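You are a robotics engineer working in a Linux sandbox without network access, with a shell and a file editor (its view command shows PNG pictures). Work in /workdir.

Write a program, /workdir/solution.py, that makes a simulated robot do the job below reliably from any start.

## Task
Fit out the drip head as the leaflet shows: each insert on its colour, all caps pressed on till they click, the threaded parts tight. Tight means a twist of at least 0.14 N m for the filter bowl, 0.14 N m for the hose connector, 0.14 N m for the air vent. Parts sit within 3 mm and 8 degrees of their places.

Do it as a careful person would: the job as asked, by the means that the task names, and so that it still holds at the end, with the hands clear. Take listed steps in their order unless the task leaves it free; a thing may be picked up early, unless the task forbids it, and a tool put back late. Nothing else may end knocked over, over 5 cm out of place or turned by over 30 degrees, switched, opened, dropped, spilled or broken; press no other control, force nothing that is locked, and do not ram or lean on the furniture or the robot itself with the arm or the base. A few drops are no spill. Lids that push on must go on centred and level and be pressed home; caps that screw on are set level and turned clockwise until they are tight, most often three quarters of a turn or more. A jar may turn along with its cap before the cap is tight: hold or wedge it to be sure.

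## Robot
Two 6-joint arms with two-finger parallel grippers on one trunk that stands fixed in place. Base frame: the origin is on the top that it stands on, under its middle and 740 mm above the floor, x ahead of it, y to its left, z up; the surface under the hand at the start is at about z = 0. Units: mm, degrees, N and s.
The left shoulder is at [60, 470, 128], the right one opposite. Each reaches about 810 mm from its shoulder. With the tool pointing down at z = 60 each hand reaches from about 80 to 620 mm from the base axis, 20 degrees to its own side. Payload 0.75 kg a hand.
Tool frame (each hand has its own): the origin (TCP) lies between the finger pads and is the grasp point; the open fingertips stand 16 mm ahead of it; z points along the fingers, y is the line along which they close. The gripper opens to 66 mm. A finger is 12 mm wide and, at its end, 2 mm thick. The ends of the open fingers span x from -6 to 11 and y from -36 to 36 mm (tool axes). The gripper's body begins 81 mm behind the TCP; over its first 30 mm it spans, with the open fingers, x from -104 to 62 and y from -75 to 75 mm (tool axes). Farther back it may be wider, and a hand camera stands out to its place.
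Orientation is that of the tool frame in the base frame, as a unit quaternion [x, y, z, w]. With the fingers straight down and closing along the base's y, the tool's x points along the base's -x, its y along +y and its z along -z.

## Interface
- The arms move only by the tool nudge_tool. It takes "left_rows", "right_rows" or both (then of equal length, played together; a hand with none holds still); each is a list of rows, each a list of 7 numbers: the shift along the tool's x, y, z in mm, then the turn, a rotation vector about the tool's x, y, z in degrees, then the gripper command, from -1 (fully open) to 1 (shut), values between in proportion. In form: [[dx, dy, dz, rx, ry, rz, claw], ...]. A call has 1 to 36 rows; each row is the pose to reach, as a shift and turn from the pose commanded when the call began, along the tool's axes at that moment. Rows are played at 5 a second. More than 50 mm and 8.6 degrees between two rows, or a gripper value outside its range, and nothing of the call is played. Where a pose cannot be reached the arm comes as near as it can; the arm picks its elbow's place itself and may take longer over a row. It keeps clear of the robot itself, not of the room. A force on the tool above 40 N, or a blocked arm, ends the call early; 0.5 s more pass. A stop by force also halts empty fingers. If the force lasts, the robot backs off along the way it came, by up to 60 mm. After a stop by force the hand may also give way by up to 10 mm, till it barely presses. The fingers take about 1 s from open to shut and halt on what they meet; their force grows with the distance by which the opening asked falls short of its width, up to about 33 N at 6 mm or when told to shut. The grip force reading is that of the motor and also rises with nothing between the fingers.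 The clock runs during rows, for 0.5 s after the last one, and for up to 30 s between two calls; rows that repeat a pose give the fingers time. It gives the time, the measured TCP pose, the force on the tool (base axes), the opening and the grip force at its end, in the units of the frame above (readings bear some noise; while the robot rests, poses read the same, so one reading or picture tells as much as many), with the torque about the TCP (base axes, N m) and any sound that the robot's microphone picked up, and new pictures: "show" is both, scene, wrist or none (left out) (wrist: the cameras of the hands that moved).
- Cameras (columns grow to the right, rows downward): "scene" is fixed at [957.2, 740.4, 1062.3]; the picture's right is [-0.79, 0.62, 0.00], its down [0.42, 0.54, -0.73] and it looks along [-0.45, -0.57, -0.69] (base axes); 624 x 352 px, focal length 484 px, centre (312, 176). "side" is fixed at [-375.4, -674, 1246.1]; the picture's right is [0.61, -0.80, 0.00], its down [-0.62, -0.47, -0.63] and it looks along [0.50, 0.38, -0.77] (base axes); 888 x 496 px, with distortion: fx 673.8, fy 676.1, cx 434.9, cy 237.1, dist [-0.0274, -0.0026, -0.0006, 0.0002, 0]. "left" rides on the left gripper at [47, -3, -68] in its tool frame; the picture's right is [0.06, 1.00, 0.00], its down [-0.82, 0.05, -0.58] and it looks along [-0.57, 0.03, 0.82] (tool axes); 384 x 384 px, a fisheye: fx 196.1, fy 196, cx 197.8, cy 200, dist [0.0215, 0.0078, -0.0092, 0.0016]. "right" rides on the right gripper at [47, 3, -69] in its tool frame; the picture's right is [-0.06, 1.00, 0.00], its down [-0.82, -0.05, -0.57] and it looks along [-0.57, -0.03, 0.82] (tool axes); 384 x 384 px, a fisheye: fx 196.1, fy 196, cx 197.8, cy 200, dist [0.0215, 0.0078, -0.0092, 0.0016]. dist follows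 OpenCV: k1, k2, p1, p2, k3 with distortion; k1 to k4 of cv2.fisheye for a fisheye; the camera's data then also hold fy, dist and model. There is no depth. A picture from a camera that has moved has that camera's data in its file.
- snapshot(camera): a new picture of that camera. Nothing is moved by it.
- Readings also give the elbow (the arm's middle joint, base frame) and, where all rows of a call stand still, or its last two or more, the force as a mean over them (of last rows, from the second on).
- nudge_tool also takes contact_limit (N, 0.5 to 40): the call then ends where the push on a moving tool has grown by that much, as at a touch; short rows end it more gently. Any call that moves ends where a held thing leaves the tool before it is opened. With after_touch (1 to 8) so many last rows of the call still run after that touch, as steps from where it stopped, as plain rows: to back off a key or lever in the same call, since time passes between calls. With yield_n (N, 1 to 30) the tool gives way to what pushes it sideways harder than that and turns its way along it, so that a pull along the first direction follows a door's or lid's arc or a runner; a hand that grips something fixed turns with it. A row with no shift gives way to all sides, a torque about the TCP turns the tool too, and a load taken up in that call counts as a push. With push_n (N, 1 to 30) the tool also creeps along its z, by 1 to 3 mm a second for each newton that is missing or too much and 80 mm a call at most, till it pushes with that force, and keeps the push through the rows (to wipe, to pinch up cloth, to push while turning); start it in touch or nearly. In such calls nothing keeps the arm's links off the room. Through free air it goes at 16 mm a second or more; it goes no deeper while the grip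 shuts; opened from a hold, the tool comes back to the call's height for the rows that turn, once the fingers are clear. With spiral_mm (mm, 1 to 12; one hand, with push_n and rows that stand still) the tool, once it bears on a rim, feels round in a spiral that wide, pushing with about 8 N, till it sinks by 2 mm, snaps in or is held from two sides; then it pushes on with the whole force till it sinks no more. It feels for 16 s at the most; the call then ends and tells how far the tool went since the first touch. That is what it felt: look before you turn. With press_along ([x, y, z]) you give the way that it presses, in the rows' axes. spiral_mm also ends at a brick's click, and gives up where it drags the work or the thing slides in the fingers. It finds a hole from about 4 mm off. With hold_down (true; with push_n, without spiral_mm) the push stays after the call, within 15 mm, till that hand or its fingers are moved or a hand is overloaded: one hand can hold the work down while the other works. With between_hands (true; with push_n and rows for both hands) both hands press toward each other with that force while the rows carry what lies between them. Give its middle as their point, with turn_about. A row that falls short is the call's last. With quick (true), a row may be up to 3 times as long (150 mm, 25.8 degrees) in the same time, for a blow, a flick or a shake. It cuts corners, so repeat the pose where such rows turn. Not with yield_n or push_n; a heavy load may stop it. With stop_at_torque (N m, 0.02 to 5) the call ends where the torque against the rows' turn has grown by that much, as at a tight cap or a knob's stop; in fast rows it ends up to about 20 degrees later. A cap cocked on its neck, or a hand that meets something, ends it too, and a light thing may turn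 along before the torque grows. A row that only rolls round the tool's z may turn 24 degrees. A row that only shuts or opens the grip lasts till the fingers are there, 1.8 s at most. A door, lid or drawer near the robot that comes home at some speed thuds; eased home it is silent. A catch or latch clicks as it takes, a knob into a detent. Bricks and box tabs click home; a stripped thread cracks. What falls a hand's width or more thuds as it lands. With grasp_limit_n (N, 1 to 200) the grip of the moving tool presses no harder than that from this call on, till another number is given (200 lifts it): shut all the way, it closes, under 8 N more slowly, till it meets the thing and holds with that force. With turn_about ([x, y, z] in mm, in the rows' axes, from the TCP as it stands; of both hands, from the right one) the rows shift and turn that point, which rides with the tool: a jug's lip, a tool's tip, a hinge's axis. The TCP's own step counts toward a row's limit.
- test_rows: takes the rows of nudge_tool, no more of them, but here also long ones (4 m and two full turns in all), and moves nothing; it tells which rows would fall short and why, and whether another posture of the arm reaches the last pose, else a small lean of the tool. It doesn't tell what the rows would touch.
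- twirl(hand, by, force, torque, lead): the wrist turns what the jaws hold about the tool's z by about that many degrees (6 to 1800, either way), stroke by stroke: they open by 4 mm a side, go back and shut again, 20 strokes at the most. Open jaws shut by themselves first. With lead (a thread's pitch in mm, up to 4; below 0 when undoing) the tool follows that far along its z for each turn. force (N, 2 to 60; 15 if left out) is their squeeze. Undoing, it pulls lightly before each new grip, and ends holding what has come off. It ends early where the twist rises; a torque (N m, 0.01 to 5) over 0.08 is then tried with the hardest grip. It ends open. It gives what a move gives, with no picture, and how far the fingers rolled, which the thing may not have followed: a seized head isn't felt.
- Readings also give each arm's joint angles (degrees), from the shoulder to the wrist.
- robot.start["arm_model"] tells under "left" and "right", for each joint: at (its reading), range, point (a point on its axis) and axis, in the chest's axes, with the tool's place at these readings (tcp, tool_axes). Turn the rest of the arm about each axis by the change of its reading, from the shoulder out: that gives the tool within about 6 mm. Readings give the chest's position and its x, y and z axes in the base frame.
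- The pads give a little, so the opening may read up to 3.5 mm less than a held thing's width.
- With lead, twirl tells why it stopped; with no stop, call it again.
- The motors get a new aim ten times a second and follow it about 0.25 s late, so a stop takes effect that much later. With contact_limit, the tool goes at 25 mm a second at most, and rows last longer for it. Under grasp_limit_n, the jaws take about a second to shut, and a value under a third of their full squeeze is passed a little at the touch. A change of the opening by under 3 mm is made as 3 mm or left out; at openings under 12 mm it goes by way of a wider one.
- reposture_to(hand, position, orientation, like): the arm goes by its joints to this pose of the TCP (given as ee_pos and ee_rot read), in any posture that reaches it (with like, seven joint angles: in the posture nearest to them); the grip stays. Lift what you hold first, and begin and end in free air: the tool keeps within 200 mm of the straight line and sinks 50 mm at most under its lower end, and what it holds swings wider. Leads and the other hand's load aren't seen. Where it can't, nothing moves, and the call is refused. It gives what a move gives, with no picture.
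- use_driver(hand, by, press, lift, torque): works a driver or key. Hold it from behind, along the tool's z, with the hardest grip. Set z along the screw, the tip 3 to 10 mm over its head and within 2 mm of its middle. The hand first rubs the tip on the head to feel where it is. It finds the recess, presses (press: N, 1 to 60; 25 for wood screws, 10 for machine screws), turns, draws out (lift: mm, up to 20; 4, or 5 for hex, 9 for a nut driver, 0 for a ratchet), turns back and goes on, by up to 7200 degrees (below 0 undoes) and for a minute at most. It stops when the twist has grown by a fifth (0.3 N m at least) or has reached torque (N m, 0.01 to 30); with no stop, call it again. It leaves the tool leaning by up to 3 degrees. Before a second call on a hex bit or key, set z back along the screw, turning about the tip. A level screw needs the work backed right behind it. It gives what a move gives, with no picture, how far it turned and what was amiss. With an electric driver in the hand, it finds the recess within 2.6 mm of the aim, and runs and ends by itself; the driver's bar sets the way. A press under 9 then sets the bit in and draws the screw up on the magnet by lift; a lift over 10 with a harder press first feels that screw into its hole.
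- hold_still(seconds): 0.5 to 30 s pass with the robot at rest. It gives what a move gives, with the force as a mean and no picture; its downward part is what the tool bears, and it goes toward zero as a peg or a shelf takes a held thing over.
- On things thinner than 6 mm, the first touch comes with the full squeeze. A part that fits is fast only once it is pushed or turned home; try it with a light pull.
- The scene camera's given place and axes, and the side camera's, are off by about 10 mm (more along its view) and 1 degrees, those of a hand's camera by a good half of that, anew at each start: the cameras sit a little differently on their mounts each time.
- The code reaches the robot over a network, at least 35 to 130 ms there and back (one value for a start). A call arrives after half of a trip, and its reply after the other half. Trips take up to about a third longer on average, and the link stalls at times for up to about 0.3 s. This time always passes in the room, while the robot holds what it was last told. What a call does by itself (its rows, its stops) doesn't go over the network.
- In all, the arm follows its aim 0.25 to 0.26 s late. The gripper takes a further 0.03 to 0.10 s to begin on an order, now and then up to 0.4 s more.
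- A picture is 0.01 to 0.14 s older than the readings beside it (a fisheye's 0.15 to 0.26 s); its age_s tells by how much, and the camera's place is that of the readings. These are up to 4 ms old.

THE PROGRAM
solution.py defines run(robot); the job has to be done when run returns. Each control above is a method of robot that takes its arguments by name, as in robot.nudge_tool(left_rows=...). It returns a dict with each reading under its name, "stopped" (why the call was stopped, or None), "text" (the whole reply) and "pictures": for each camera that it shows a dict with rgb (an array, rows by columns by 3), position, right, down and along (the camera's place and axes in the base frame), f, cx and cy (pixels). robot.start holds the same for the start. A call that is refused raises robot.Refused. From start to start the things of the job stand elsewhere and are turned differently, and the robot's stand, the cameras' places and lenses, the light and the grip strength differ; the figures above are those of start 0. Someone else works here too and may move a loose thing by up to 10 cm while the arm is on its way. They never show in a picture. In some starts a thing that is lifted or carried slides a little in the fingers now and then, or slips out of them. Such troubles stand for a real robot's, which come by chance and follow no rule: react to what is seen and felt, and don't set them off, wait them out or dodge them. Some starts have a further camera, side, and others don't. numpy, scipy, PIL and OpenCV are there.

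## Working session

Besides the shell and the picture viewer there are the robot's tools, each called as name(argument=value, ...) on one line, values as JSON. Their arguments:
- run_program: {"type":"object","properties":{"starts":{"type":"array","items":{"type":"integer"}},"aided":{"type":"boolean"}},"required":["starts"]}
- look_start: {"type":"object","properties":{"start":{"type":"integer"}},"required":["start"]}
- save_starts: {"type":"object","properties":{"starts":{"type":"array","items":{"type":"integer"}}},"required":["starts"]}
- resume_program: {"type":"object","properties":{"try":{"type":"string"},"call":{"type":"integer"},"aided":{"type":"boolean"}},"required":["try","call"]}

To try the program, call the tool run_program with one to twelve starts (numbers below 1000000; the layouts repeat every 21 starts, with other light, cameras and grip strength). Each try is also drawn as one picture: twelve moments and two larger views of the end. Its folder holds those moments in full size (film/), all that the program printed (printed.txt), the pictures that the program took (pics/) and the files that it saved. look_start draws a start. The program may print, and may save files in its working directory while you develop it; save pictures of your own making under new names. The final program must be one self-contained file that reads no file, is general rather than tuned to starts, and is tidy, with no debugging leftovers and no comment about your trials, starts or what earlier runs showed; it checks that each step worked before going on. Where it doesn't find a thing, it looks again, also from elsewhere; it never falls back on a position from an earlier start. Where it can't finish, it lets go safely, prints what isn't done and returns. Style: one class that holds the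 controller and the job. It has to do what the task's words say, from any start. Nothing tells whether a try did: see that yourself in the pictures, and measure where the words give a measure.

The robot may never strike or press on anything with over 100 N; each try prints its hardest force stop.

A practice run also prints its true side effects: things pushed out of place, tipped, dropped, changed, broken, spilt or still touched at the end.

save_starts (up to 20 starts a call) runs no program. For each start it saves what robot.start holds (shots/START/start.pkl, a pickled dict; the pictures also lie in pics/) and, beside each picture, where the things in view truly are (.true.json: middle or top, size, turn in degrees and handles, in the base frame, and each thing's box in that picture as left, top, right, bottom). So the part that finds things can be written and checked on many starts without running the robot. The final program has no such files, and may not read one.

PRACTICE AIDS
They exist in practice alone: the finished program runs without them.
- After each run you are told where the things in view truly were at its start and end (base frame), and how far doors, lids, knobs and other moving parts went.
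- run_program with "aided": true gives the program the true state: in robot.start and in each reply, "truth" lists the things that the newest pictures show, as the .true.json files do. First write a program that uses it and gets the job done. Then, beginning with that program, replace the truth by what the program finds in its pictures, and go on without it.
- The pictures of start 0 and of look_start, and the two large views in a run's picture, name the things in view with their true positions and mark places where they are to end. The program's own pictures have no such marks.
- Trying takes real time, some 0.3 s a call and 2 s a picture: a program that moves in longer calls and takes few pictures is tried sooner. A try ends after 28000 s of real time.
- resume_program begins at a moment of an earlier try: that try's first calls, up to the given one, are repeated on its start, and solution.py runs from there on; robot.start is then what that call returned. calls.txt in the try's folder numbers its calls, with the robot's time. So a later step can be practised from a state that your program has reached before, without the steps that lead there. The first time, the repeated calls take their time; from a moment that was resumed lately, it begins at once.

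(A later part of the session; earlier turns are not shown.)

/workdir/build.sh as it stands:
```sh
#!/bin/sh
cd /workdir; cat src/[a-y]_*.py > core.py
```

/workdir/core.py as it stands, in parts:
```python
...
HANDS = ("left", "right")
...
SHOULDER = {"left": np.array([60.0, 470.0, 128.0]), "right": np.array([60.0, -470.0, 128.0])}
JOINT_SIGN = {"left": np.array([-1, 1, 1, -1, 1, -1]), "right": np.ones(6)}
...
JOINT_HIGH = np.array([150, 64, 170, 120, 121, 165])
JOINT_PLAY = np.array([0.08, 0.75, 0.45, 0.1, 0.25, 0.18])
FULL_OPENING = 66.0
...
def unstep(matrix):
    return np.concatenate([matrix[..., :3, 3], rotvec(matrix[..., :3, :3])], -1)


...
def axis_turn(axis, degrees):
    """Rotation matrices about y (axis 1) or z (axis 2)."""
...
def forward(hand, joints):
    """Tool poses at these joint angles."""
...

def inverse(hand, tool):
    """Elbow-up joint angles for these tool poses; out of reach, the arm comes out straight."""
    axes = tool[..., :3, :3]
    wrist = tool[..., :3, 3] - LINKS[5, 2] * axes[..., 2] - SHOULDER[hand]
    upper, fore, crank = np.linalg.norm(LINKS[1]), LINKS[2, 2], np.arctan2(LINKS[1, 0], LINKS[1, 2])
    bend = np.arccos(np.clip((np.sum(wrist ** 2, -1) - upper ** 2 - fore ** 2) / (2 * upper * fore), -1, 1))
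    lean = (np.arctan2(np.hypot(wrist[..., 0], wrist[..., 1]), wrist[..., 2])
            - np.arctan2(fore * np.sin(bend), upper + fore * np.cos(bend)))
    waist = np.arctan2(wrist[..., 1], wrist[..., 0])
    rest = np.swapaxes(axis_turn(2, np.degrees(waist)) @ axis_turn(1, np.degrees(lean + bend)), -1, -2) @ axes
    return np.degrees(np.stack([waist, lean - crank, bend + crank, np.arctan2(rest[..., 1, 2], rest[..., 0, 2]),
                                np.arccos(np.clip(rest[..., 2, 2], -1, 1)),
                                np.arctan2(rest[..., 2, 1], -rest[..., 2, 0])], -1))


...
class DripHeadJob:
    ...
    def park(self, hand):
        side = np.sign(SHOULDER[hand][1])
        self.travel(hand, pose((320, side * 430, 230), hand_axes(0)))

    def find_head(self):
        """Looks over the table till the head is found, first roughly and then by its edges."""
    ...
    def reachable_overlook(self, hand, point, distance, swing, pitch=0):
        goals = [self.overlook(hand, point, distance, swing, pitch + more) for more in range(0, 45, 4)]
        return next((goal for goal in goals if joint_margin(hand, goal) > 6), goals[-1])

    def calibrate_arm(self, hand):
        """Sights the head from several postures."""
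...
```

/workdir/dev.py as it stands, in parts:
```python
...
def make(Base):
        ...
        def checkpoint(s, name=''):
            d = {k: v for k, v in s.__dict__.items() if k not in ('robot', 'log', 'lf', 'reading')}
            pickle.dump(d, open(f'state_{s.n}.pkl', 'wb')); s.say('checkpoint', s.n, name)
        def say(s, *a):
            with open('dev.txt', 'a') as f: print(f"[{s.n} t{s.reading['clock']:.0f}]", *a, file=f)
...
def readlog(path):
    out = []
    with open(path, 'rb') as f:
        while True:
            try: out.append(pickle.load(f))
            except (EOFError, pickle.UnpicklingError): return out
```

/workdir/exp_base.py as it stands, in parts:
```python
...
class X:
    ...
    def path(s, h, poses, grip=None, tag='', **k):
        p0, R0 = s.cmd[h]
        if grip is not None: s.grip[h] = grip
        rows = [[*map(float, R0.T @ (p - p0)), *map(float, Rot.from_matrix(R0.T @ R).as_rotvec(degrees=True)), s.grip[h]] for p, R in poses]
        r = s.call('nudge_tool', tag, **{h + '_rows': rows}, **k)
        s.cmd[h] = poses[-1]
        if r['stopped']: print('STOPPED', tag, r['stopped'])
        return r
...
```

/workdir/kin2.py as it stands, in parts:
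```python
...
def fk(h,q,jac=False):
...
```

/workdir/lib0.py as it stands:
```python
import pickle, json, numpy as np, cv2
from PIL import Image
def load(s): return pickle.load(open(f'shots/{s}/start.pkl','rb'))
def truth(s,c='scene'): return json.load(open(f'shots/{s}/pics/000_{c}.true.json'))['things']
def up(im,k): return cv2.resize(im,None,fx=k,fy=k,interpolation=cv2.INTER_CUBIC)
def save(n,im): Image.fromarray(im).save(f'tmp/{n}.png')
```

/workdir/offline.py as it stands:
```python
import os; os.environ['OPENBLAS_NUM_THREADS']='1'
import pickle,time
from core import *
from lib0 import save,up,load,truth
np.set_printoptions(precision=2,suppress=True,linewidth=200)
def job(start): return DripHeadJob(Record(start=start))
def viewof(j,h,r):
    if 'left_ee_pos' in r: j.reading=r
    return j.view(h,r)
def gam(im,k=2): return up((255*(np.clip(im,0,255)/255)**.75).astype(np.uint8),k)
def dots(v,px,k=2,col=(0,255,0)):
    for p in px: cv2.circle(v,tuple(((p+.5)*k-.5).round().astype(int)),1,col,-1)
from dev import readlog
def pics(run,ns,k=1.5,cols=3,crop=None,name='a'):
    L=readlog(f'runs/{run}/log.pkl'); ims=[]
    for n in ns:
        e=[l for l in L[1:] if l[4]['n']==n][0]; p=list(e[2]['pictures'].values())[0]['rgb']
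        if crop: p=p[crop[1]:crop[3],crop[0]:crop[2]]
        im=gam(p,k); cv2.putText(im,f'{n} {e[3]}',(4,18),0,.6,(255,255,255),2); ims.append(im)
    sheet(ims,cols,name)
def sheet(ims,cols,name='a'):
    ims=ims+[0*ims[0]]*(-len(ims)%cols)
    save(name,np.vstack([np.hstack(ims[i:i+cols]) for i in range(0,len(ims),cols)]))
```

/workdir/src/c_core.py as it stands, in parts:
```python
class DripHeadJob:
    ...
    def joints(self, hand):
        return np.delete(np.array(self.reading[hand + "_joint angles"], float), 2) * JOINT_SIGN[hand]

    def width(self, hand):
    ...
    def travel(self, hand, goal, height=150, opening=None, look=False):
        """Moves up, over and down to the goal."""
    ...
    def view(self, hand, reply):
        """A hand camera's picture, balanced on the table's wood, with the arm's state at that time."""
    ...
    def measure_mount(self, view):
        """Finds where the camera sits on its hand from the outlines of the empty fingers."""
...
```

```bash
cd /workdir && cat >> offline.py <<'E'
def plot(series,title='',size=(420,320)):
    W,H=size; im=np.full((H,W,3),255,np.uint8)
    X=np.concatenate([np.asarray(s[0],float) for s in series]);Y=np.concatenate([np.asarray(s[1],float) for s in series])
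    x0,x1,y0,y1=X.min(),X.max()+1e-9,Y.min(),Y.max()+1e-9
    f=lambda x,y:(int(45+(x-x0)/(x1-x0)*(W-60)),int(H-25-(y-y0)/(y1-y0)*(H-50)))
    for t in np.linspace(0,1,5):
        x,y=x0+t*(x1-x0),y0+t*(y1-y0)
        cv2.line(im,f(x,y0),f(x,y1),(225,)*3); cv2.line(im,f(x0,y),f(x1,y),(225,)*3)
        cv2.putText(im,f'{x:.3g}',(f(x,y0)[0]-14,H-8),0,.38,(0,0,0)); cv2.putText(im,f'{y:.3g}',(2,f(x0,y)[1]+4),0,.38,(0,0,0))
    for s,c in zip(series,[(220,0,0),(0,0,220),(0,150,0),(200,120,0),(150,0,150),(0,150,150)]*3):
        P=[f(x,y) for x,y in zip(*s)]
        for a,b in zip(P,P[1:]): cv2.line(im,a,b,c,1,cv2.LINE_AA)
        for a in P: cv2.circle(im,a,2,c,-1)
    cv2.putText(im,title,(50,15),0,.5,(0,0,0)); return im
E
cat > t10.py <<'E'
from offline import *
from kin2 import fk
rec=pickle.load(open('runs/006_start8/rec.pkl','rb')); h='left'
def refine(q,p):
    J=np.radians(fk(h,q,True)[2][:3]); return q+J.T@np.linalg.solve(J@J.T+3*np.eye(3),p-forward(h,q)[:3,3])
print(np.mean([r[3]-forward(h,r[2])[:3,3] for r in rec],0),np.std([r[3]-forward(h,r[2])[:3,3] for r in rec],0))
ims=[]
for k in range(6):
    R=[r for r in rec if r[0]==f'j{k}']; n=len(R)//2; S=[]
    for RR in (R[:n],R[n:]):
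        S.append(([r[1][k]-RR[-1][1][k] for r in RR],[refine(r[2],r[3])[k]-RR[-1][1][k] for r in RR]))
    ims.append(plot(S,f'joint {k}: q vs cmd'))
P=[r for r in rec if r[0]=='press']; g=np.cumsum([0]+[abs(a[1][0]-b[1][0])>.5 for a,b in zip(P,P[1:])])
G=[[r for r,i in zip(P,g) if i==k] for k in range(g.max()+1)]
ims.append(plot([([forward(h,r[1])[2,3] for r in R],[r[3][2] for r in R]) for R in G],'z vs cmd z'))
ims.append(plot([([forward(h,r[1])[2,3] for r in R],[r[5][2] for r in R]) for R in G],'Fz vs cmd z'))
ims.append(plot([([forward(h,r[1])[2,3] for r in R],[np.hypot(*(r[3]-SHOULDER[h])[:2])-np.hypot(*(forward(h,r[1])[:3,3]-SHOULDER[h])[:2]) for r in R]) for R in G],'radial err vs cmd z'))
for k in (1,2,4): ims.append(plot([([forward(h,r[1])[2,3] for r in R],[r[1][k]-refine(r[2],r[3])[k] for r in R]) for R in G],f'cmd-q joint {k} vs cmd z'))
print([R[0][1] for R in G])
sheet(ims,4)
E
python3 t10.py; cat runs/006_start8/dev.txt
```

```text
[ 0.09 -0.03  0.11] [0.23 0.25 0.29]
[array([-42.51,  32.26,  79.88,   0.  ,  67.85,  -0.  ]), array([-36.38,  -9.42, 140.44,   0.  ,  48.98,  -0.  ]), array([-25.77,   5.05, 122.98,  -0.  ,  51.98,   0.  ])]cat: runs/006_start8/dev.txt: No such file or directory
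```

View /workdir/tmp/a.png

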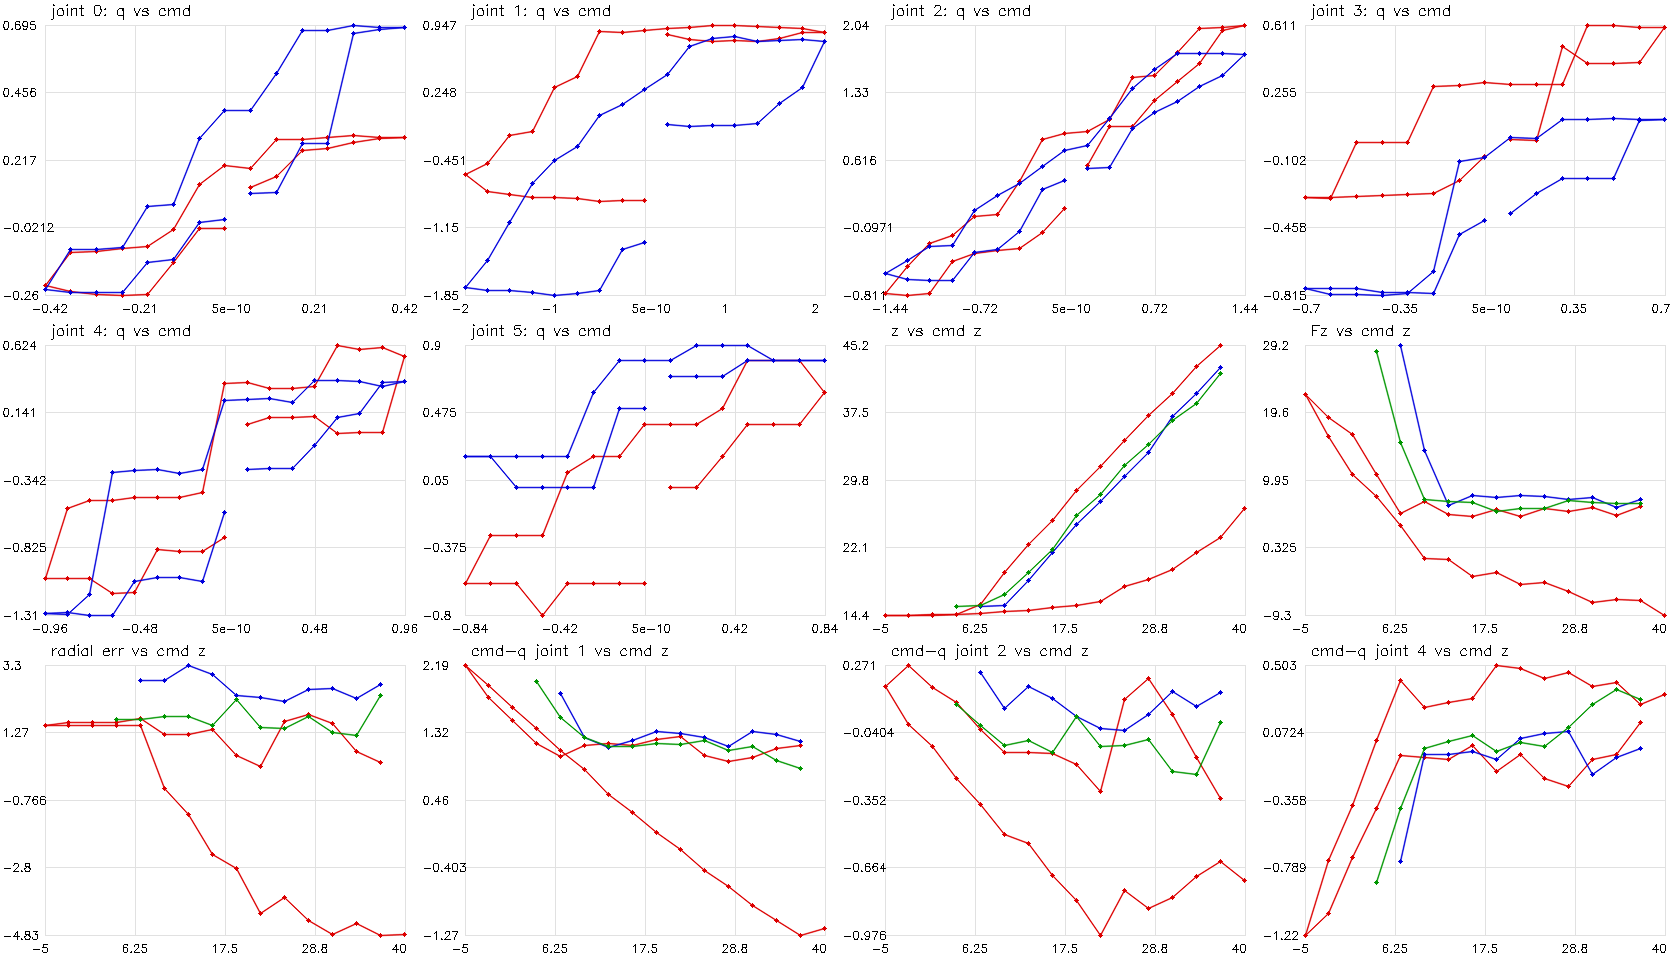

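```bash
cd /workdir
python3 - <<'E'
s=open('/workdir/src/c_core.py').read()
s=s.replace('''        return np.delete(np.array(self.reading[hand + "_joint angles"], float), 2) * JOINT_SIGN[hand]
''','''        """The joint angles as read, sharpened by the finer reading of the tool's place."""
        coarse = np.delete(np.array(self.reading[hand + "_joint angles"], float), 2) * JOINT_SIGN[hand]
        rates = tool_rates(hand, coarse)
        miss = self.reading[hand + "_ee_pos"] - forward(hand, coarse)[:3, 3]
        return coarse + rates @ np.linalg.solve(rates.T @ rates + 3 * np.eye(3), miss)
''')
open('/workdir/src/c_core.py','w').write(s)
s=open('/workdir/src/b_math.py').read()
s=s.replace('''def inverse(hand, tool):''','''def tool_rates(hand, joints, point=(0, 0, 0)):
    """How far a point of the tool moves for a degree of each joint."""
    places = forward(hand, joints + np.vstack([np.zeros(6), 0.01 * np.eye(6)]))[:, :3] @ (*point, 1)
    return (places[1:] - places[0]) / 0.01


def inverse(hand, tool):''')
open('/workdir/src/b_math.py','w').write(s)
s=open('/workdir/src/a_head.py').read()
s=s.replace("JOINT_PLAY = np.array([0.08, 0.75, 0.45, 0.1, 0.25, 0.18])","JOINT_PLAY = np.array([0.08, 1.0, 0.38, 0.12, 0.2, 0.18])\nJOINT_STIFFNESS = np.array([80, 430, 227, 20, 37, 10]) * np.pi / 180")
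open('/workdir/src/a_head.py','w').write(s)
E
./build.sh
cat > solution.py <<'E'
import sys; sys.path.insert(0,'/workdir')
from core import *
import dev, traceback
class J(dev.make(DripHeadJob)): pass
def run(robot):
    s=J(robot); T=robot.start['truth']
    try:
        for h in HANDS: s.measure_mount(s.view(h,robot.start))
        s.tag='cal'; h=s.find_head(); s.say('head',unstep(s.head))
        for h in ('left','right'):
            s.calibrate_arm(h); a=s.arms[h]; s.say(h,'offs',a.offsets,(a.mount-a.given_mount)[:3,3],'head',unstep(s.head),[(x.count,round(float(x.share),2)) for x in s.sightings if x.hand==h])
        s.checkpoint('cal')
        s.tag='survey'
        for h in ('right','left'):
            side=np.sign(SHOULDER[h][1]); s.park(HANDS[h=='left'])
            for b,r in ((60,440),(38,450),(15,450),(-8,440),(-10,270),(0,160),(25,290),(45,160),(60,290),(90,200),(85,340),(80,430)):
                p=SHOULDER[h]*(1,1,0)+r*axis_turn(2,-side*b)[:,0]
                s.travel(h,s.reachable_overlook(h,p,240,0),look=True)
        s.park('left'); s.checkpoint('survey')
    except Exception: s.say(traceback.format_exc())
E
```

```text
(no output)
```

run_program(starts=[0,6,9,10,11,13,15,19,20,23], aided=true)

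```text
start 0: the program ran to its end; ended at 110 s after 45 calls; force stops 0; side effects: none; picture: runs/007_start0/film.png
truly, at the start (base frame, mm): red flow insert middle [263.0, -17.0, 29.0], turned 163.0 degrees; blue flow insert middle [280.0, -430.0, 17.0], turned 118.0 degrees; yellow flow insert middle [126.0, -188.0, 17.0], turned -77.0 degrees; yellow flow insert middle [510.0, -130.0, 17.0], turned -77.0 degrees; red flow insert middle [428.0, -194.0, 17.0], turned 125.0 degrees; blue flow insert middle [459.0, -372.0, 17.0], turned -34.0 degrees; filter screen middle [235.0, 387.0, 28.0], turned 16.0 degrees; clear outlet cap middle [338.0, -340.0, 21.0], turned 124.0 degrees; clear outlet cap middle [119.0, -85.0, 21.0], turned 93.0 degrees; blanking cap middle [446.0, -297.0, 8.0], turned 53.0 degrees; clear outlet cap middle [546.0, -270.0, 21.0], turned -8.0 degrees; clear outlet cap middle [443.0, 3.0, 21.0], turned 8.0 degrees; clear outlet cap middle [569.0, -452.0, 21.0], turned 18.0 degrees; clear outlet cap middle [382.0, -236.0, 21.0], turned 175.0 degrees; blanking cap middle [475.0, -191.0, 8.0], turned 80.0 degrees; filter bowl middle [487.0, 173.0, 33.0], turned -133.0 degrees
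truly, at the end (base frame, mm): red flow insert middle [263.0, -17.0, 29.0], turned 163.0 degrees; blue flow insert middle [280.0, -430.0, 17.0], turned 118.0 degrees; yellow flow insert middle [126.0, -188.0, 17.0], turned -77.0 degrees; yellow flow insert middle [510.0, -130.0, 17.0], turned -77.0 degrees; red flow insert middle [428.0, -194.0, 17.0], turned 125.0 degrees; blue flow insert middle [459.0, -372.0, 17.0], turned -34.0 degrees; filter screen middle [235.0, 387.0, 28.0], turned 16.0 degrees; clear outlet cap middle [338.0, -340.0, 21.0], turned 124.0 degrees; clear outlet cap middle [119.0, -85.0, 21.0], turned 93.0 degrees; blanking cap middle [446.0, -297.0, 8.0], turned 53.0 degrees; clear outlet cap middle [546.0, -270.0, 21.0], turned -8.0 degrees; clear outlet cap middle [443.0, 3.0, 21.0], turned 8.0 degrees; clear outlet cap middle [569.0, -452.0, 21.0], turned 18.0 degrees; clear outlet cap middle [382.0, -236.0, 21.0], turned 175.0 degrees; blanking cap middle [475.0, -191.0, 8.0], turned 80.0 degrees; filter bowl middle [487.0, 173.0, 33.0], turned -133.0 degrees

start 6: the program ran to its end; ended at 109 s after 45 calls; force stops 0; side effects: none; picture: runs/007_start6/film.png
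truly, at the start (base frame, mm): red flow insert middle [204.0, -15.0, 17.0], turned -1.0 degrees; blue flow insert middle [167.0, -107.0, 17.0], turned -128.0 degrees; yellow flow insert middle [164.0, -382.0, 6.0], turned -54.0 degrees; yellow flow insert middle [460.0, -178.0, 17.0], turned 173.0 degrees; red flow insert middle [507.0, -362.0, 17.0], turned -166.0 degrees; blue flow insert middle [229.0, -61.0, 17.0], turned -105.0 degrees; filter screen middle [466.0, 218.0, 28.0], turned 70.0 degrees; clear outlet cap middle [469.0, -141.0, 21.0], turned 81.0 degrees; clear outlet cap middle [466.0, 98.0, 21.0], turned 111.0 degrees; blanking cap middle [244.0, -505.0, 8.0], turned -90.0 degrees; clear outlet cap middle [504.0, -409.0, 21.0], turned 24.0 degrees; clear outlet cap middle [515.0, -290.0, 21.0], turned 75.0 degrees; clear outlet cap middle [200.0, 99.0, 21.0], turned -128.0 degrees; clear outlet cap middle [453.0, -379.0, 21.0], turned -13.0 degrees; blanking cap middle [212.0, -136.0, 8.0], turned -90.0 degrees; filter bowl middle [283.0, 427.0, 33.0], turned 137.0 degrees
truly, at the end (base frame, mm): red flow insert middle [204.0, -15.0, 17.0], turned -1.0 degrees; blue flow insert middle [167.0, -107.0, 17.0], turned -128.0 degrees; yellow flow insert middle [164.0, -382.0, 6.0], turned -54.0 degrees; yellow flow insert middle [460.0, -178.0, 17.0], turned 173.0 degrees; red flow insert middle [507.0, -362.0, 17.0], turned -166.0 degrees; blue flow insert middle [229.0, -61.0, 17.0], turned -105.0 degrees; filter screen middle [466.0, 218.0, 28.0], turned 70.0 degrees; clear outlet cap middle [469.0, -141.0, 21.0], turned 81.0 degrees; clear outlet cap middle [466.0, 98.0, 21.0], turned 111.0 degrees; blanking cap middle [244.0, -505.0,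 8.0], turned -90.0 degrees; clear outlet cap middle [504.0, -409.0, 21.0], turned 24.0 degrees; clear outlet cap middle [515.0, -290.0, 21.0], turned 75.0 degrees; clear outlet cap middle [200.0, 99.0, 21.0], turned -128.0 degrees; clear outlet cap middle [453.0, -379.0, 21.0], turned -13.0 degrees; blanking cap middle [212.0, -136.0, 8.0], turned -90.0 degrees; filter bowl middle [283.0, 427.0, 33.0], turned 137.0 degrees

start 9: the program ran to its end; ended at 108 s after 45 calls; force stops 0; side effects: none; picture: runs/007_start9/film.png
truly, at the start (base frame, mm): red flow insert middle [263.0, -381.0, 6.0], turned -70.0 degrees; blue flow insert middle [188.0, -204.0, 17.0], turned -135.0 degrees; yellow flow insert middle [204.0, -431.0, 17.0], turned 92.0 degrees; yellow flow insert middle [199.0, 50.0, 17.0], turned -48.0 degrees; red flow insert middle [138.0, -125.0, 17.0], turned 106.0 degrees; blue flow insert middle [407.0, -511.0, 17.0], turned -33.0 degrees; filter screen middle [434.0, 173.0, 28.0], turned 176.0 degrees; clear outlet cap middle [445.0, -120.0, 21.0], turned -28.0 degrees; clear outlet cap middle [568.0, -437.0, 21.0], turned 47.0 degrees; blanking cap middle [418.0, -378.0, 8.0], turned 103.0 degrees; clear outlet cap middle [343.0, -450.0, 21.0], turned -104.0 degrees; clear outlet cap middle [476.0, -58.0, 21.0], turned 71.0 degrees; clear outlet cap middle [56.0, -288.0, 21.0], turned -9.0 degrees; clear outlet cap middle [514.0, -232.0, 21.0], turned -126.0 degrees; blanking cap middle [442.0, -241.0, 8.0], turned -31.0 degrees; filter bowl middle [462.0, 98.0, 33.0], turned -48.0 degrees
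truly, at the end (base frame, mm): red flow insert middle [263.0, -381.0, 6.0], turned -70.0 degrees; blue flow insert middle [188.0, -204.0, 17.0], turned -135.0 degrees; yellow flow insert middle [204.0, -431.0, 17.0], turned 92.0 degrees; yellow flow insert middle [199.0, 50.0, 17.0], turned -48.0 degrees; red flow insert middle [138.0, -125.0, 17.0], turned 106.0 degrees; blue flow insert middle [407.0, -511.0, 17.0], turned -33.0 degrees; filter screen middle [434.0, 173.0, 28.0], turned 176.0 degrees; clear outlet cap middle [445.0, -120.0, 21.0], turned -28.0 degrees; clear outlet cap middle [568.0, -437.0, 21.0], turned 47.0 degrees; blanking cap middle [418.0, -378.0, 8.0], turned 103.0 degrees; clear outlet cap middle [343.0, -450.0, 21.0], turned -104.0 degrees; clear outlet cap middle [476.0, -58.0, 21.0], turned 71.0 degrees; clear outlet cap middle [56.0, -288.0, 21.0], turned -9.0 degrees; clear outlet cap middle [514.0, -232.0, 21.0], turned -126.0 degrees; blanking cap middle [442.0, -241.0, 8.0], turned -31.0 degrees; filter bowl middle [462.0, 98.0, 33.0], turned -48.0 degrees

start 10: the program ran to its end; ended at 110 s after 45 calls; force stops 0; side effects: none; picture: runs/007_start10/film.png
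truly, at the start (base frame, mm): red flow insert middle [434.0, -488.0, 17.0], turned -15.0 degrees; blue flow insert middle [418.0, -43.0, 6.0], turned -83.0 degrees; yellow flow insert middle [468.0, -267.0, 17.0], turned 180.0 degrees; yellow flow insert middle [59.0, -248.0, 17.0], turned -45.0 degrees; red flow insert middle [196.0, -132.0, 17.0], turned -121.0 degrees; blue flow insert middle [200.0, -166.0, 17.0], turned 152.0 degrees; filter screen middle [211.0, 2.0, 28.0], turned -131.0 degrees; clear outlet cap middle [334.0, -338.0, 21.0], turned 79.0 degrees; clear outlet cap middle [442.0, 8.0, 21.0], turned 23.0 degrees; blanking cap middle [562.0, -389.0, 8.0], turned -172.0 degrees; clear outlet cap middle [59.0, -164.0, 21.0], turned -60.0 degrees; clear outlet cap middle [67.0, -312.0, 21.0], turned -19.0 degrees; clear outlet cap middle [108.0, -42.0, 21.0], turned 14.0 degrees; clear outlet cap middle [404.0, -300.0, 21.0], turned -29.0 degrees; blanking cap middle [478.0, -46.0, 8.0], turned 17.0 degrees; filter bowl middle [141.0, 109.0, 33.0], turned 127.0 degrees
truly, at the end (base frame, mm): red flow insert middle [434.0, -488.0, 17.0], turned -15.0 degrees; blue flow insert middle [418.0, -43.0, 6.0], turned -83.0 degrees; yellow flow insert middle [468.0, -267.0, 17.0], turned 180.0 degrees; yellow flow insert middle [59.0, -248.0, 17.0], turned -45.0 degrees; red flow insert middle [196.0, -132.0, 17.0], turned -121.0 degrees; blue flow insert middle [200.0, -166.0, 17.0], turned 152.0 degrees; filter screen middle [211.0, 2.0, 28.0], turned -131.0 degrees; clear outlet cap middle [334.0, -338.0, 21.0], turned 79.0 degrees; clear outlet cap middle [442.0, 8.0, 21.0], turned 23.0 degrees; blanking cap middle [562.0, -389.0, 8.0], turned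 -172.0 degrees; clear outlet cap middle [59.0, -164.0, 21.0], turned -60.0 degrees; clear outlet cap middle [67.0, -312.0, 21.0], turned -19.0 degrees; clear outlet cap middle [108.0, -42.0, 21.0], turned 14.0 degrees; clear outlet cap middle [404.0, -300.0, 21.0], turned -29.0 degrees; blanking cap middle [478.0, -46.0, 8.0], turned 17.0 degrees; filter bowl middle [141.0, 109.0, 33.0], turned 127.0 degrees

start 11: the program ran to its end; ended at 107 s after 45 calls; force stops 0; side effects: none; picture: runs/007_start11/film.png
truly, at the start (base frame, mm): red flow insert middle [261.0, -137.0, 29.0], turned 108.0 degrees; blue flow insert middle [513.0, -207.0, 17.0], turned 68.0 degrees; yellow flow insert middle [280.0, -282.0, 27.0], turned -159.0 degrees; yellow flow insert middle [358.0, -532.0, 17.0], turned -130.0 degrees; red flow insert middle [192.0, 19.0, 17.0], turned -96.0 degrees; blue flow insert middle [264.0, -222.0, 17.0], turned 149.0 degrees; filter screen middle [499.0, 162.0, 28.0], turned -72.0 degrees; clear outlet cap middle [543.0, -265.0, 21.0], turned 42.0 degrees; clear outlet cap middle [388.0, -384.0, 21.0], turned -104.0 degrees; blanking cap middle [378.0, -229.0, 8.0], turned 140.0 degrees; clear outlet cap middle [264.0, -450.0, 21.0], turned -57.0 degrees; clear outlet cap middle [516.0, -367.0, 21.0], turned -11.0 degrees; clear outlet cap middle [460.0, -444.0, 21.0], turned 136.0 degrees; clear outlet cap middle [175.0, -85.0, 21.0], turned -57.0 degrees; blanking cap middle [451.0, -147.0, 8.0], turned 101.0 degrees; filter bowl middle [307.0, 347.0, 33.0], turned 16.0 degrees
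truly, at the end (base frame, mm): red flow insert middle [261.0, -137.0, 29.0], turned 108.0 degrees; blue flow insert middle [513.0, -207.0, 17.0], turned 68.0 degrees; yellow flow insert middle [280.0, -282.0, 27.0], turned -159.0 degrees; yellow flow insert middle [358.0, -532.0, 17.0], turned -130.0 degrees; red flow insert middle [192.0, 19.0, 17.0], turned -96.0 degrees; blue flow insert middle [264.0, -222.0, 17.0], turned 149.0 degrees; filter screen middle [499.0, 162.0, 28.0], turned -72.0 degrees; clear outlet cap middle [543.0, -265.0, 21.0], turned 42.0 degrees; clear outlet cap middle [388.0, -384.0, 21.0], turned -104.0 degrees; blanking cap middle [378.0, -229.0, 8.0], turned 140.0 degrees; clear outlet cap middle [264.0, -450.0, 21.0], turned -57.0 degrees; clear outlet cap middle [516.0, -367.0, 21.0], turned -11.0 degrees; clear outlet cap middle [460.0, -444.0, 21.0], turned 136.0 degrees; clear outlet cap middle [175.0, -85.0, 21.0], turned -57.0 degrees; blanking cap middle [451.0, -147.0, 8.0], turned 101.0 degrees; filter bowl middle [307.0, 347.0, 33.0], turned 16.0 degrees

start 13: the program ran to its end; ended at 18 s after 7 calls; force stops 0; side effects: none; picture: runs/007_start13/film.png
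truly, at the start (base frame, mm): red flow insert middle [102.0, -54.0, 17.0], turned 14.0 degrees; blue flow insert middle [187.0, -566.0, 17.0], turned -101.0 degrees; yellow flow insert middle [395.0, -516.0, 17.0], turned 85.0 degrees; yellow flow insert middle [100.0, -340.0, 6.0], turned 142.0 degrees; red flow insert middle [91.0, 10.0, 17.0], turned 88.0 degrees; blue flow insert middle [197.0, -340.0, 6.0], turned 11.0 degrees; filter screen middle [10.0, 95.0, 28.0], turned 159.0 degrees; clear outlet cap middle [129.0, -272.0, 21.0], turned -126.0 degrees; clear outlet cap middle [192.0, -239.0, 21.0], turned -51.0 degrees; blanking cap middle [409.0, -378.0, 8.0], turned -25.0 degrees; clear outlet cap middle [374.0, -219.0, 21.0], turned -179.0 degrees; clear outlet cap middle [356.0, -331.0, 21.0], turned -127.0 degrees; clear outlet cap middle [512.0, -423.0, 21.0], turned 72.0 degrees; clear outlet cap middle [439.0, -118.0, 21.0], turned 55.0 degrees; blanking cap middle [342.0, -518.0, 8.0], turned -4.0 degrees; filter bowl middle [432.0, 294.0, 33.0], turned -35.0 degrees
truly, at the end (base frame, mm): red flow insert middle [102.0, -54.0, 17.0], turned 14.0 degrees; blue flow insert middle [187.0, -566.0, 17.0], turned -101.0 degrees; yellow flow insert middle [395.0, -516.0, 17.0], turned 85.0 degrees; yellow flow insert middle [100.0, -340.0, 6.0], turned 142.0 degrees; red flow insert middle [91.0, 10.0, 17.0], turned 88.0 degrees; blue flow insert middle [197.0, -340.0, 6.0], turned 11.0 degrees; filter screen middle [10.0, 95.0, 28.0], turned 159.0 degrees; clear outlet cap middle [129.0, -272.0, 21.0], turned -126.0 degrees; clear outlet cap middle [192.0, -239.0, 21.0], turned -51.0 degrees; blanking cap middle [409.0, -378.0, 8.0], turned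 -25.0 degrees; clear outlet cap middle [374.0, -219.0, 21.0], turned -179.0 degrees; clear outlet cap middle [356.0, -331.0, 21.0], turned -127.0 degrees; clear outlet cap middle [512.0, -423.0, 21.0], turned 72.0 degrees; clear outlet cap middle [439.0, -118.0, 21.0], turned 55.0 degrees; blanking cap middle [342.0, -518.0, 8.0], turned -4.0 degrees; filter bowl middle [432.0, 294.0, 33.0], turned -35.0 degrees

start 15: the program ran to its end; ended at 108 s after 45 calls; force stops 0; side effects: none; picture: runs/007_start15/film.png
truly, at the start (base frame, mm): red flow insert middle [415.0, -124.0, 17.0], turned -78.0 degrees; blue flow insert middle [280.0, -285.0, 17.0], turned -25.0 degrees; yellow flow insert middle [57.0, -71.0, 17.0], turned -7.0 degrees; yellow flow insert middle [351.0, -336.0, 17.0], turned -140.0 degrees; red flow insert middle [383.0, -122.0, 17.0], turned 62.0 degrees; blue flow insert middle [214.0, -163.0, 29.0], turned -175.0 degrees; filter screen middle [88.0, 260.0, 28.0], turned -156.0 degrees; clear outlet cap middle [213.0, -528.0, 21.0], turned 169.0 degrees; clear outlet cap middle [421.0, -51.0, 21.0], turned 44.0 degrees; blanking cap middle [387.0, -411.0, 8.0], turned 13.0 degrees; clear outlet cap middle [279.0, -336.0, 21.0], turned 87.0 degrees; clear outlet cap middle [26.0, -264.0, 21.0], turned 119.0 degrees; clear outlet cap middle [405.0, -221.0, 21.0], turned -77.0 degrees; clear outlet cap middle [470.0, -342.0, 21.0], turned 44.0 degrees; blanking cap middle [371.0, -513.0, 8.0], turned 19.0 degrees; filter bowl middle [158.0, -14.0, 33.0], turned -57.0 degrees
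truly, at the end (base frame, mm): red flow insert middle [415.0, -124.0, 17.0], turned -78.0 degrees; blue flow insert middle [280.0, -285.0, 17.0], turned -25.0 degrees; yellow flow insert middle [57.0, -71.0, 17.0], turned -7.0 degrees; yellow flow insert middle [351.0, -336.0, 17.0], turned -140.0 degrees; red flow insert middle [383.0, -122.0, 17.0], turned 62.0 degrees; blue flow insert middle [214.0, -163.0, 29.0], turned -175.0 degrees; filter screen middle [88.0, 260.0, 28.0], turned -156.0 degrees; clear outlet cap middle [213.0, -528.0, 21.0], turned 169.0 degrees; clear outlet cap middle [421.0, -51.0, 21.0], turned 44.0 degrees; blanking cap middle [387.0, -411.0, 8.0], turned 13.0 degrees; clear outlet cap middle [279.0, -336.0, 21.0], turned 87.0 degrees; clear outlet cap middle [26.0, -264.0, 21.0], turned 119.0 degrees; clear outlet cap middle [405.0, -221.0, 21.0], turned -77.0 degrees; clear outlet cap middle [470.0, -342.0, 21.0], turned 44.0 degrees; blanking cap middle [371.0, -513.0, 8.0], turned 19.0 degrees; filter bowl middle [158.0, -14.0, 33.0], turned -57.0 degrees

start 19: the program ran to its end; ended at 111 s after 45 calls; force stops 0; side effects: none; picture: runs/007_start19/film.png
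truly, at the start (base frame, mm): red flow insert middle [353.0, -403.0, 17.0], turned 10.0 degrees; blue flow insert middle [257.0, -270.0, 27.0], turned -94.0 degrees; yellow flow insert middle [292.0, -427.0, 17.0], turned -44.0 degrees; yellow flow insert middle [472.0, -394.0, 17.0], turned 145.0 degrees; red flow insert middle [308.0, -470.0, 17.0], turned -13.0 degrees; blue flow insert middle [492.0, -253.0, 17.0], turned -17.0 degrees; filter screen middle [162.0, 197.0, 28.0], turned -89.0 degrees; clear outlet cap middle [346.0, -233.0, 21.0], turned -117.0 degrees; clear outlet cap middle [487.0, 27.0, 21.0], turned 156.0 degrees; blanking cap middle [549.0, -375.0, 8.0], turned 160.0 degrees; clear outlet cap middle [147.0, -222.0, 21.0], turned -46.0 degrees; clear outlet cap middle [356.0, -336.0, 21.0], turned -26.0 degrees; clear outlet cap middle [94.0, -104.0, 21.0], turned -2.0 degrees; clear outlet cap middle [429.0, -426.0, 21.0], turned 97.0 degrees; blanking cap middle [498.0, -324.0, 8.0], turned 110.0 degrees; filter bowl middle [59.0, 171.0, 33.0], turned -101.0 degrees
truly, at the end (base frame, mm): red flow insert middle [353.0, -403.0, 17.0], turned 10.0 degrees; blue flow insert middle [257.0, -270.0, 27.0], turned -94.0 degrees; yellow flow insert middle [292.0, -427.0, 17.0], turned -44.0 degrees; yellow flow insert middle [472.0, -394.0, 17.0], turned 145.0 degrees; red flow insert middle [308.0, -470.0, 17.0], turned -13.0 degrees; blue flow insert middle [492.0, -253.0, 17.0], turned -17.0 degrees; filter screen middle [162.0, 197.0, 28.0], turned -89.0 degrees; clear outlet cap middle [346.0, -233.0, 21.0], turned -117.0 degrees; clear outlet cap middle [487.0, 27.0, 21.0], turned 156.0 degrees; blanking cap middle [549.0, -375.0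, 8.0], turned 160.0 degrees; clear outlet cap middle [147.0, -222.0, 21.0], turned -46.0 degrees; clear outlet cap middle [356.0, -336.0, 21.0], turned -26.0 degrees; clear outlet cap middle [94.0, -104.0, 21.0], turned -2.0 degrees; clear outlet cap middle [429.0, -426.0, 21.0], turned 97.0 degrees; blanking cap middle [498.0, -324.0, 8.0], turned 110.0 degrees; filter bowl middle [59.0, 171.0, 33.0], turned -101.0 degrees

start 20: the program ran to its end; ended at 108 s after 45 calls; force stops 0; side effects: none; picture: runs/007_start20/film.png
truly, at the start (base frame, mm): red flow insert middle [383.0, -211.0, 6.0], turned -18.0 degrees; blue flow insert middle [141.0, -127.0, 17.0], turned 104.0 degrees; yellow flow insert middle [336.0, -232.0, 17.0], turned 51.0 degrees; yellow flow insert middle [207.0, -129.0, 17.0], turned 28.0 degrees; red flow insert middle [210.0, -201.0, 17.0], turned 3.0 degrees; blue flow insert middle [219.0, -462.0, 17.0], turned -174.0 degrees; filter screen middle [172.0, 52.0, 28.0], turned -5.0 degrees; clear outlet cap middle [436.0, -355.0, 21.0], turned -7.0 degrees; clear outlet cap middle [413.0, -252.0, 21.0], turned 157.0 degrees; blanking cap middle [446.0, -201.0, 8.0], turned -118.0 degrees; clear outlet cap middle [322.0, -543.0, 21.0], turned 63.0 degrees; clear outlet cap middle [421.0, 45.0, 21.0], turned -5.0 degrees; clear outlet cap middle [100.0, -247.0, 21.0], turned 70.0 degrees; clear outlet cap middle [222.0, -520.0, 21.0], turned -79.0 degrees; blanking cap middle [347.0, -345.0, 8.0], turned 150.0 degrees; filter bowl middle [38.0, 190.0, 33.0], turned -24.0 degrees
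truly, at the end (base frame, mm): red flow insert middle [383.0, -211.0, 6.0], turned -18.0 degrees; blue flow insert middle [141.0, -127.0, 17.0], turned 104.0 degrees; yellow flow insert middle [336.0, -232.0, 17.0], turned 51.0 degrees; yellow flow insert middle [207.0, -129.0, 17.0], turned 28.0 degrees; red flow insert middle [210.0, -201.0, 17.0], turned 3.0 degrees; blue flow insert middle [219.0, -462.0, 17.0], turned -174.0 degrees; filter screen middle [172.0, 52.0, 28.0], turned -5.0 degrees; clear outlet cap middle [436.0, -355.0, 21.0], turned -7.0 degrees; clear outlet cap middle [413.0, -252.0, 21.0], turned 157.0 degrees; blanking cap middle [446.0, -201.0, 8.0], turned -118.0 degrees; clear outlet cap middle [322.0, -543.0, 21.0], turned 63.0 degrees; clear outlet cap middle [421.0, 45.0, 21.0], turned -5.0 degrees; clear outlet cap middle [100.0, -247.0, 21.0], turned 70.0 degrees; clear outlet cap middle [222.0, -520.0, 21.0], turned -79.0 degrees; blanking cap middle [347.0, -345.0, 8.0], turned 150.0 degrees; filter bowl middle [38.0, 190.0, 33.0], turned -24.0 degrees

start 23: the program ran to its end; ended at 17 s after 6 calls; force stops 0; side effects: none; picture: runs/007_start23/film.png
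truly, at the start (base frame, mm): red flow insert middle [248.0, -259.0, 17.0], turned 127.0 degrees; blue flow insert middle [452.0, -368.0, 17.0], turned 86.0 degrees; yellow flow insert middle [355.0, -583.0, 17.0], turned 82.0 degrees; yellow flow insert middle [191.0, -492.0, 17.0], turned -160.0 degrees; red flow insert middle [482.0, -405.0, 17.0], turned 175.0 degrees; blue flow insert middle [400.0, -268.0, 17.0], turned 75.0 degrees; filter screen middle [351.0, 240.0, 28.0], turned -86.0 degrees; clear outlet cap middle [453.0, -34.0, 21.0], turned 77.0 degrees; clear outlet cap middle [462.0, -173.0, 21.0], turned 73.0 degrees; blanking cap middle [465.0, -483.0, 8.0], turned 137.0 degrees; clear outlet cap middle [472.0, -97.0, 21.0], turned -160.0 degrees; clear outlet cap middle [297.0, -530.0, 21.0], turned 28.0 degrees; clear outlet cap middle [211.0, 19.0, 21.0], turned -137.0 degrees; clear outlet cap middle [150.0, -367.0, 21.0], turned 102.0 degrees; blanking cap middle [61.0, -279.0, 8.0], turned 106.0 degrees; filter bowl middle [138.0, -50.0, 33.0], turned -85.0 degrees
truly, at the end (base frame, mm): red flow insert middle [248.0, -259.0, 17.0], turned 127.0 degrees; blue flow insert middle [452.0, -368.0, 17.0], turned 86.0 degrees; yellow flow insert middle [355.0, -583.0, 17.0], turned 82.0 degrees; yellow flow insert middle [191.0, -492.0, 17.0], turned -160.0 degrees; red flow insert middle [482.0, -405.0, 17.0], turned 175.0 degrees; blue flow insert middle [400.0, -268.0, 17.0], turned 75.0 degrees; filter screen middle [351.0, 240.0, 28.0], turned -86.0 degrees; clear outlet cap middle [453.0, -34.0, 21.0], turned 77.0 degrees; clear outlet cap middle [462.0, -173.0, 21.0], turned 73.0 degrees; blanking cap middle [465.0, -483.0,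 8.0], turned 137.0 degrees; clear outlet cap middle [472.0, -97.0, 21.0], turned -160.0 degrees; clear outlet cap middle [297.0, -530.0, 21.0], turned 28.0 degrees; clear outlet cap middle [211.0, 19.0, 21.0], turned -137.0 degrees; clear outlet cap middle [150.0, -367.0, 21.0], turned 102.0 degrees; blanking cap middle [61.0, -279.0, 8.0], turned 106.0 degrees; filter bowl middle [138.0, -50.0, 33.0], turned -85.0 degrees
```

```bash
cd /workdir; tail -n 3 runs/007_start13/dev.txt runs/007_start23/dev.txt | cut -c1-200; cat runs/007_start13/calls.txt | cut -c1-120; grep -h offs runs/007_*/dev.txt | cut -c1-230; python3 -c "
from offline import *
for r in ('007_start13','007_start23'):
  L=readlog(f'runs/{r}/log.pkl')
  for l in L[1:]:
    x=l[2]; print(l[4]['n'],[k for k in l[1] if 'rows' in k],len(l[1].get('left_rows',l[1].get('right_rows'))),x['left_ee_pos'],x['right_ee_pos'],None if l[4]['head'] is None else unstep(l[4]['head']),[k for k in x if 'reach' in k], l[4]['left']['offsets'])
"
```

```text
==> runs/007_start13/dev.txt <==
    raise self.Setback(f"the {hand} hand fell short of its goal")
core.DripHeadJob.Setback: the left hand fell short of its goal


==> runs/007_start23/dev.txt <==
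    raise self.Setback(f"the {hand} hand fell short of its goal")
core.DripHeadJob.Setback: the left hand fell short of its goal

1 1.4 s nudge_tool
2 3.7 s nudge_tool
3 5.2 s nudge_tool
4 8.2 s nudge_tool
5 13.3 s nudge_tool
6 15.9 s nudge_tool
7 18.0 s nudge_tool
[10 t31] left offs [-0.07  0.1  -0.11 -0.49 -1.56  2.59] [2.12 2.73 0.76] head [332.29 -72.92   0.     0.     0.    -0.44] [(528, 0.71), (585, 0.73), (459, 0.63), (434, 0.69), (423, 0.71), (431, 0.75), (498, 0.67)]
[18 t54] right offs [-0.42  0.26  0.03 -1.03  0.9   2.91] [ 8.7   1.38 -9.56] head [330.79 -73.67   0.     0.     0.    -0.6 ] [(653, 0.76), (661, 0.75), (461, 0.76), (474, 0.78), (568, 0.75), (515, 0.75), (605, 0.73), (580, 0.73)
[10 t31] left offs [ 1.04 -0.17  0.15 -2.59  0.43 -1.93] [ 6.77 -2.13 -5.94] head [328.89 -72.2    0.     0.     0.     0.35] [(610, 0.77), (632, 0.76), (509, 0.72), (487, 0.77), (461, 0.76), (513, 0.83), (569, 0.74)]
[18 t54] right offs [-0.29  0.31 -0.18 -0.38  1.04 -3.63] [-3.51  4.31 -2.93] head [329.24 -71.95   0.     0.     0.     0.29] [(534, 0.72), (619, 0.75), (434, 0.77), (438, 0.79), (483, 0.73), (488, 0.74), (581, 0.72), (527, 0.72)
[10 t29] left offs [-0.1   0.28 -0.36  1.41 -0.68  0.64] [ 1.   -3.96 -6.27] head [335.72 -68.37   0.     0.     0.     0.37] [(533, 0.83), (622, 0.77), (513, 0.73), (486, 0.8), (456, 0.77), (500, 0.85), (602, 0.79)]
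[18 t52] right offs [-1.29  0.15 -0.51  3.23 -0.46  1.16] [-1.42  1.33  2.38] head [334.81 -68.79   0.     0.     0.     0.22] [(558, 0.68), (591, 0.71), (369, 0.71), (394, 0.7), (467, 0.69), (481, 0.69), (524, 0.66), (523, 0.68)]
    s.calibrate_arm(h); a=s.arms[h]; s.say(h,'offs',a.offsets,(a.mount-a.given_mount)[:3,3],'head',unstep(s.head),[(x.count,round(float(x.share),2)) for x in s.sightings if x.hand==h])
[10 t30] left offs [ 0.25  0.04  0.35 -0.41 -0.34  0.52] [ 1.65  2.2  -4.05] head [ 279.69 -120.5     0.      0.      0.     -0.01] [(566, 0.8), (608, 0.78), (518, 0.7), (467, 0.76), (486, 0.81), (476, 0.81), (531, 0.76)]
[18 t53] right offs [-0.29  0.16 -0.03  0.09  0.79 -4.25] [-1.26 -3.36  2.37] head [ 278.89 -120.78    0.      0.      0.     -0.09] [(596, 0.75), (640, 0.78), (455, 0.81), (431, 0.77), (497, 0.79), (548, 0.73), (589, 0.75), (560,
[10 t30] left offs [ 1.31 -0.13  0.1  -1.93  0.36 -0.48] [ 2.08  2.25 -3.05] head [332.67 -68.82   0.     0.     0.     0.56] [(604, 0.81), (634, 0.78), (522, 0.72), (501, 0.79), (478, 0.8), (505, 0.88), (602, 0.82)]
[18 t54] right offs [ 1.62  0.84 -0.77 -2.69 -2.03  1.03] [-4.77 -1.31  4.07] head [334.49 -67.9    0.     0.     0.     0.77] [(631, 0.76), (606, 0.74), (363, 0.74), (393, 0.75), (498, 0.75), (528, 0.74), (568, 0.73), (533, 0.7)]
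[10 t29] left offs [ 0.79 -0.1  -0.14 -1.34 -3.18  3.39] [ 2.29 -4.55 -7.79] head [345.11 -70.72   0.     0.     0.     0.51] [(473, 0.78), (638, 0.76), (483, 0.68), (488, 0.78), (424, 0.71), (467, 0.8), (563, 0.75)]
[18 t52] right offs [-1.55  0.04  0.    2.67 -2.51  2.32] [ 2.89 -0.81 -7.9 ] head [343.79 -71.3    0.     0.     0.     0.12] [(672, 0.8), (698, 0.81), (464, 0.82), (477, 0.82), (564, 0.79), (541, 0.79), (644, 0.79), (611, 0.8)]
    s.calibrate_arm(h); a=s.arms[h]; s.say(h,'offs',a.offsets,(a.mount-a.given_mount)[:3,3],'head',unstep(s.head),[(x.count,round(float(x.share),2)) for x in s.sightings if x.hand==h])
[10 t30] left offs [-0.29  0.66 -0.45  1.95  0.91 -2.75] [-7.95  7.16  3.09] head [328.85 -68.77   0.     0.     0.     0.24] [(571, 0.82), (554, 0.78), (492, 0.71), (452, 0.8), (459, 0.81), (459, 0.86), (530, 0.76)]
[18 t53] right offs [ 1.35  0.62 -0.48 -3.13  0.12  2.55] [5.41 0.26 0.13] head [327.73 -69.41   0.     0.     0.     0.19] [(695, 0.78), (731, 0.83), (488, 0.82), (481, 0.83), (571, 0.78), (535, 0.78), (623, 0.77), (640, 0.78)]
[10 t29] left offs [ 1.48 -0.16 -0.27 -3.72  1.11  1.61] [-2.45  1.43  1.58] head [330.22 -73.02   0.     0.     0.     0.15] [(565, 0.79), (574, 0.75), (477, 0.68), (464, 0.76), (460, 0.79), (475, 0.84), (570, 0.78)]
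[18 t53] right offs [ 0.21  0.31 -0.1  -1.36  0.24  0.44] [-3.51  1.49 -6.54] head [331.17 -72.53   0.     0.     0.     0.23] [(621, 0.8), (657, 0.8), (449, 0.8), (461, 0.8), (501, 0.79), (535, 0.78), (642, 0.78), (558, 0.77)]
1 ['left_rows'] 3 [321.2, 431.5, 229.5] [308.2, -283.3, 326.9] None [] [0. 0. 0. 0. 0. 0.]
2 ['right_rows'] 9 [320.7, 431.0, 227.4] [363.5, -93.4, 196.6] None [] [0. 0. 0. 0. 0. 0.]
3 ['right_rows'] 4 [320.6, 430.9, 227.0] [332.2, -153.6, 169.3] [ 288.05 -171.76    0.      0.      0.      4.  ] [] [0. 0. 0. 0. 0. 0.]
4 ['right_rows'] 10 [320.5, 430.8, 226.4] [318.9, -424.1, 231.4] [ 283.08 -177.87    0.      0.      0.      0.89] [] [-0. -0.  0.  0.  0.  0.]
5 ['left_rows'] 23 [266.6, -127.9, 157.1] [317.5, -425.6, 230.7] [ 283.08 -177.87    0.      0.      0.      0.89] [] [-0. -0.  0.  0.  0.  0.]
6 ['left_rows'] 6 [280.3, -103.9, 119.3] [317.1, -425.7, 230.7] [ 280.92 -174.71    0.      0.      0.     -0.18] [] [-0.14  0.19 -0.1  -1.55 -1.79 -0.82]
7 ['left_rows'] 6 [244.5, -77.8, 101.5] [317.0, -425.8, 231.0] [ 280.97 -174.78    0.      0.      0.     -0.2 ] [] [-0.12  0.13 -0.02 -1.66 -1.98 -0.73]
1 ['left_rows'] 3 [321.2, 431.2, 230.8] [278.5, -219.5, 329.8] None [] [0. 0. 0. 0. 0. 0.]
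2 ['right_rows'] 7 [319.4, 430.6, 230.1] [367.4, -90.8, 197.9] None [] [0. 0. 0. 0. 0. 0.]
3 ['right_rows'] 12 [318.9, 430.6, 230.1] [323.8, -426.9, 237.2] [ 338.5  -142.38    0.      0.      0.      2.14] [] [-0. -0. -0. -0. -0.  0.]
4 ['left_rows'] 21 [326.0, -99.3, 162.5] [322.8, -428.0, 236.3] [ 338.5  -142.38    0.      0.      0.      2.14] [] [-0. -0. -0. -0. -0.  0.]
5 ['left_rows'] 6 [330.9, -62.9, 123.7] [322.6, -428.1, 236.2] [ 338.01 -137.67    0.      0.      0.      1.7 ] [] [ 0.34  1.31 -1.13 -0.73 -3.    0.06]
6 ['left_rows'] 7 [284.5, -66.8, 108.9] [322.4, -428.2, 236.2] [ 344.04 -118.      0.      0.      0.      2.17] [] [ 2.42  0.16  0.08 -3.57 -0.22  2.03]
```

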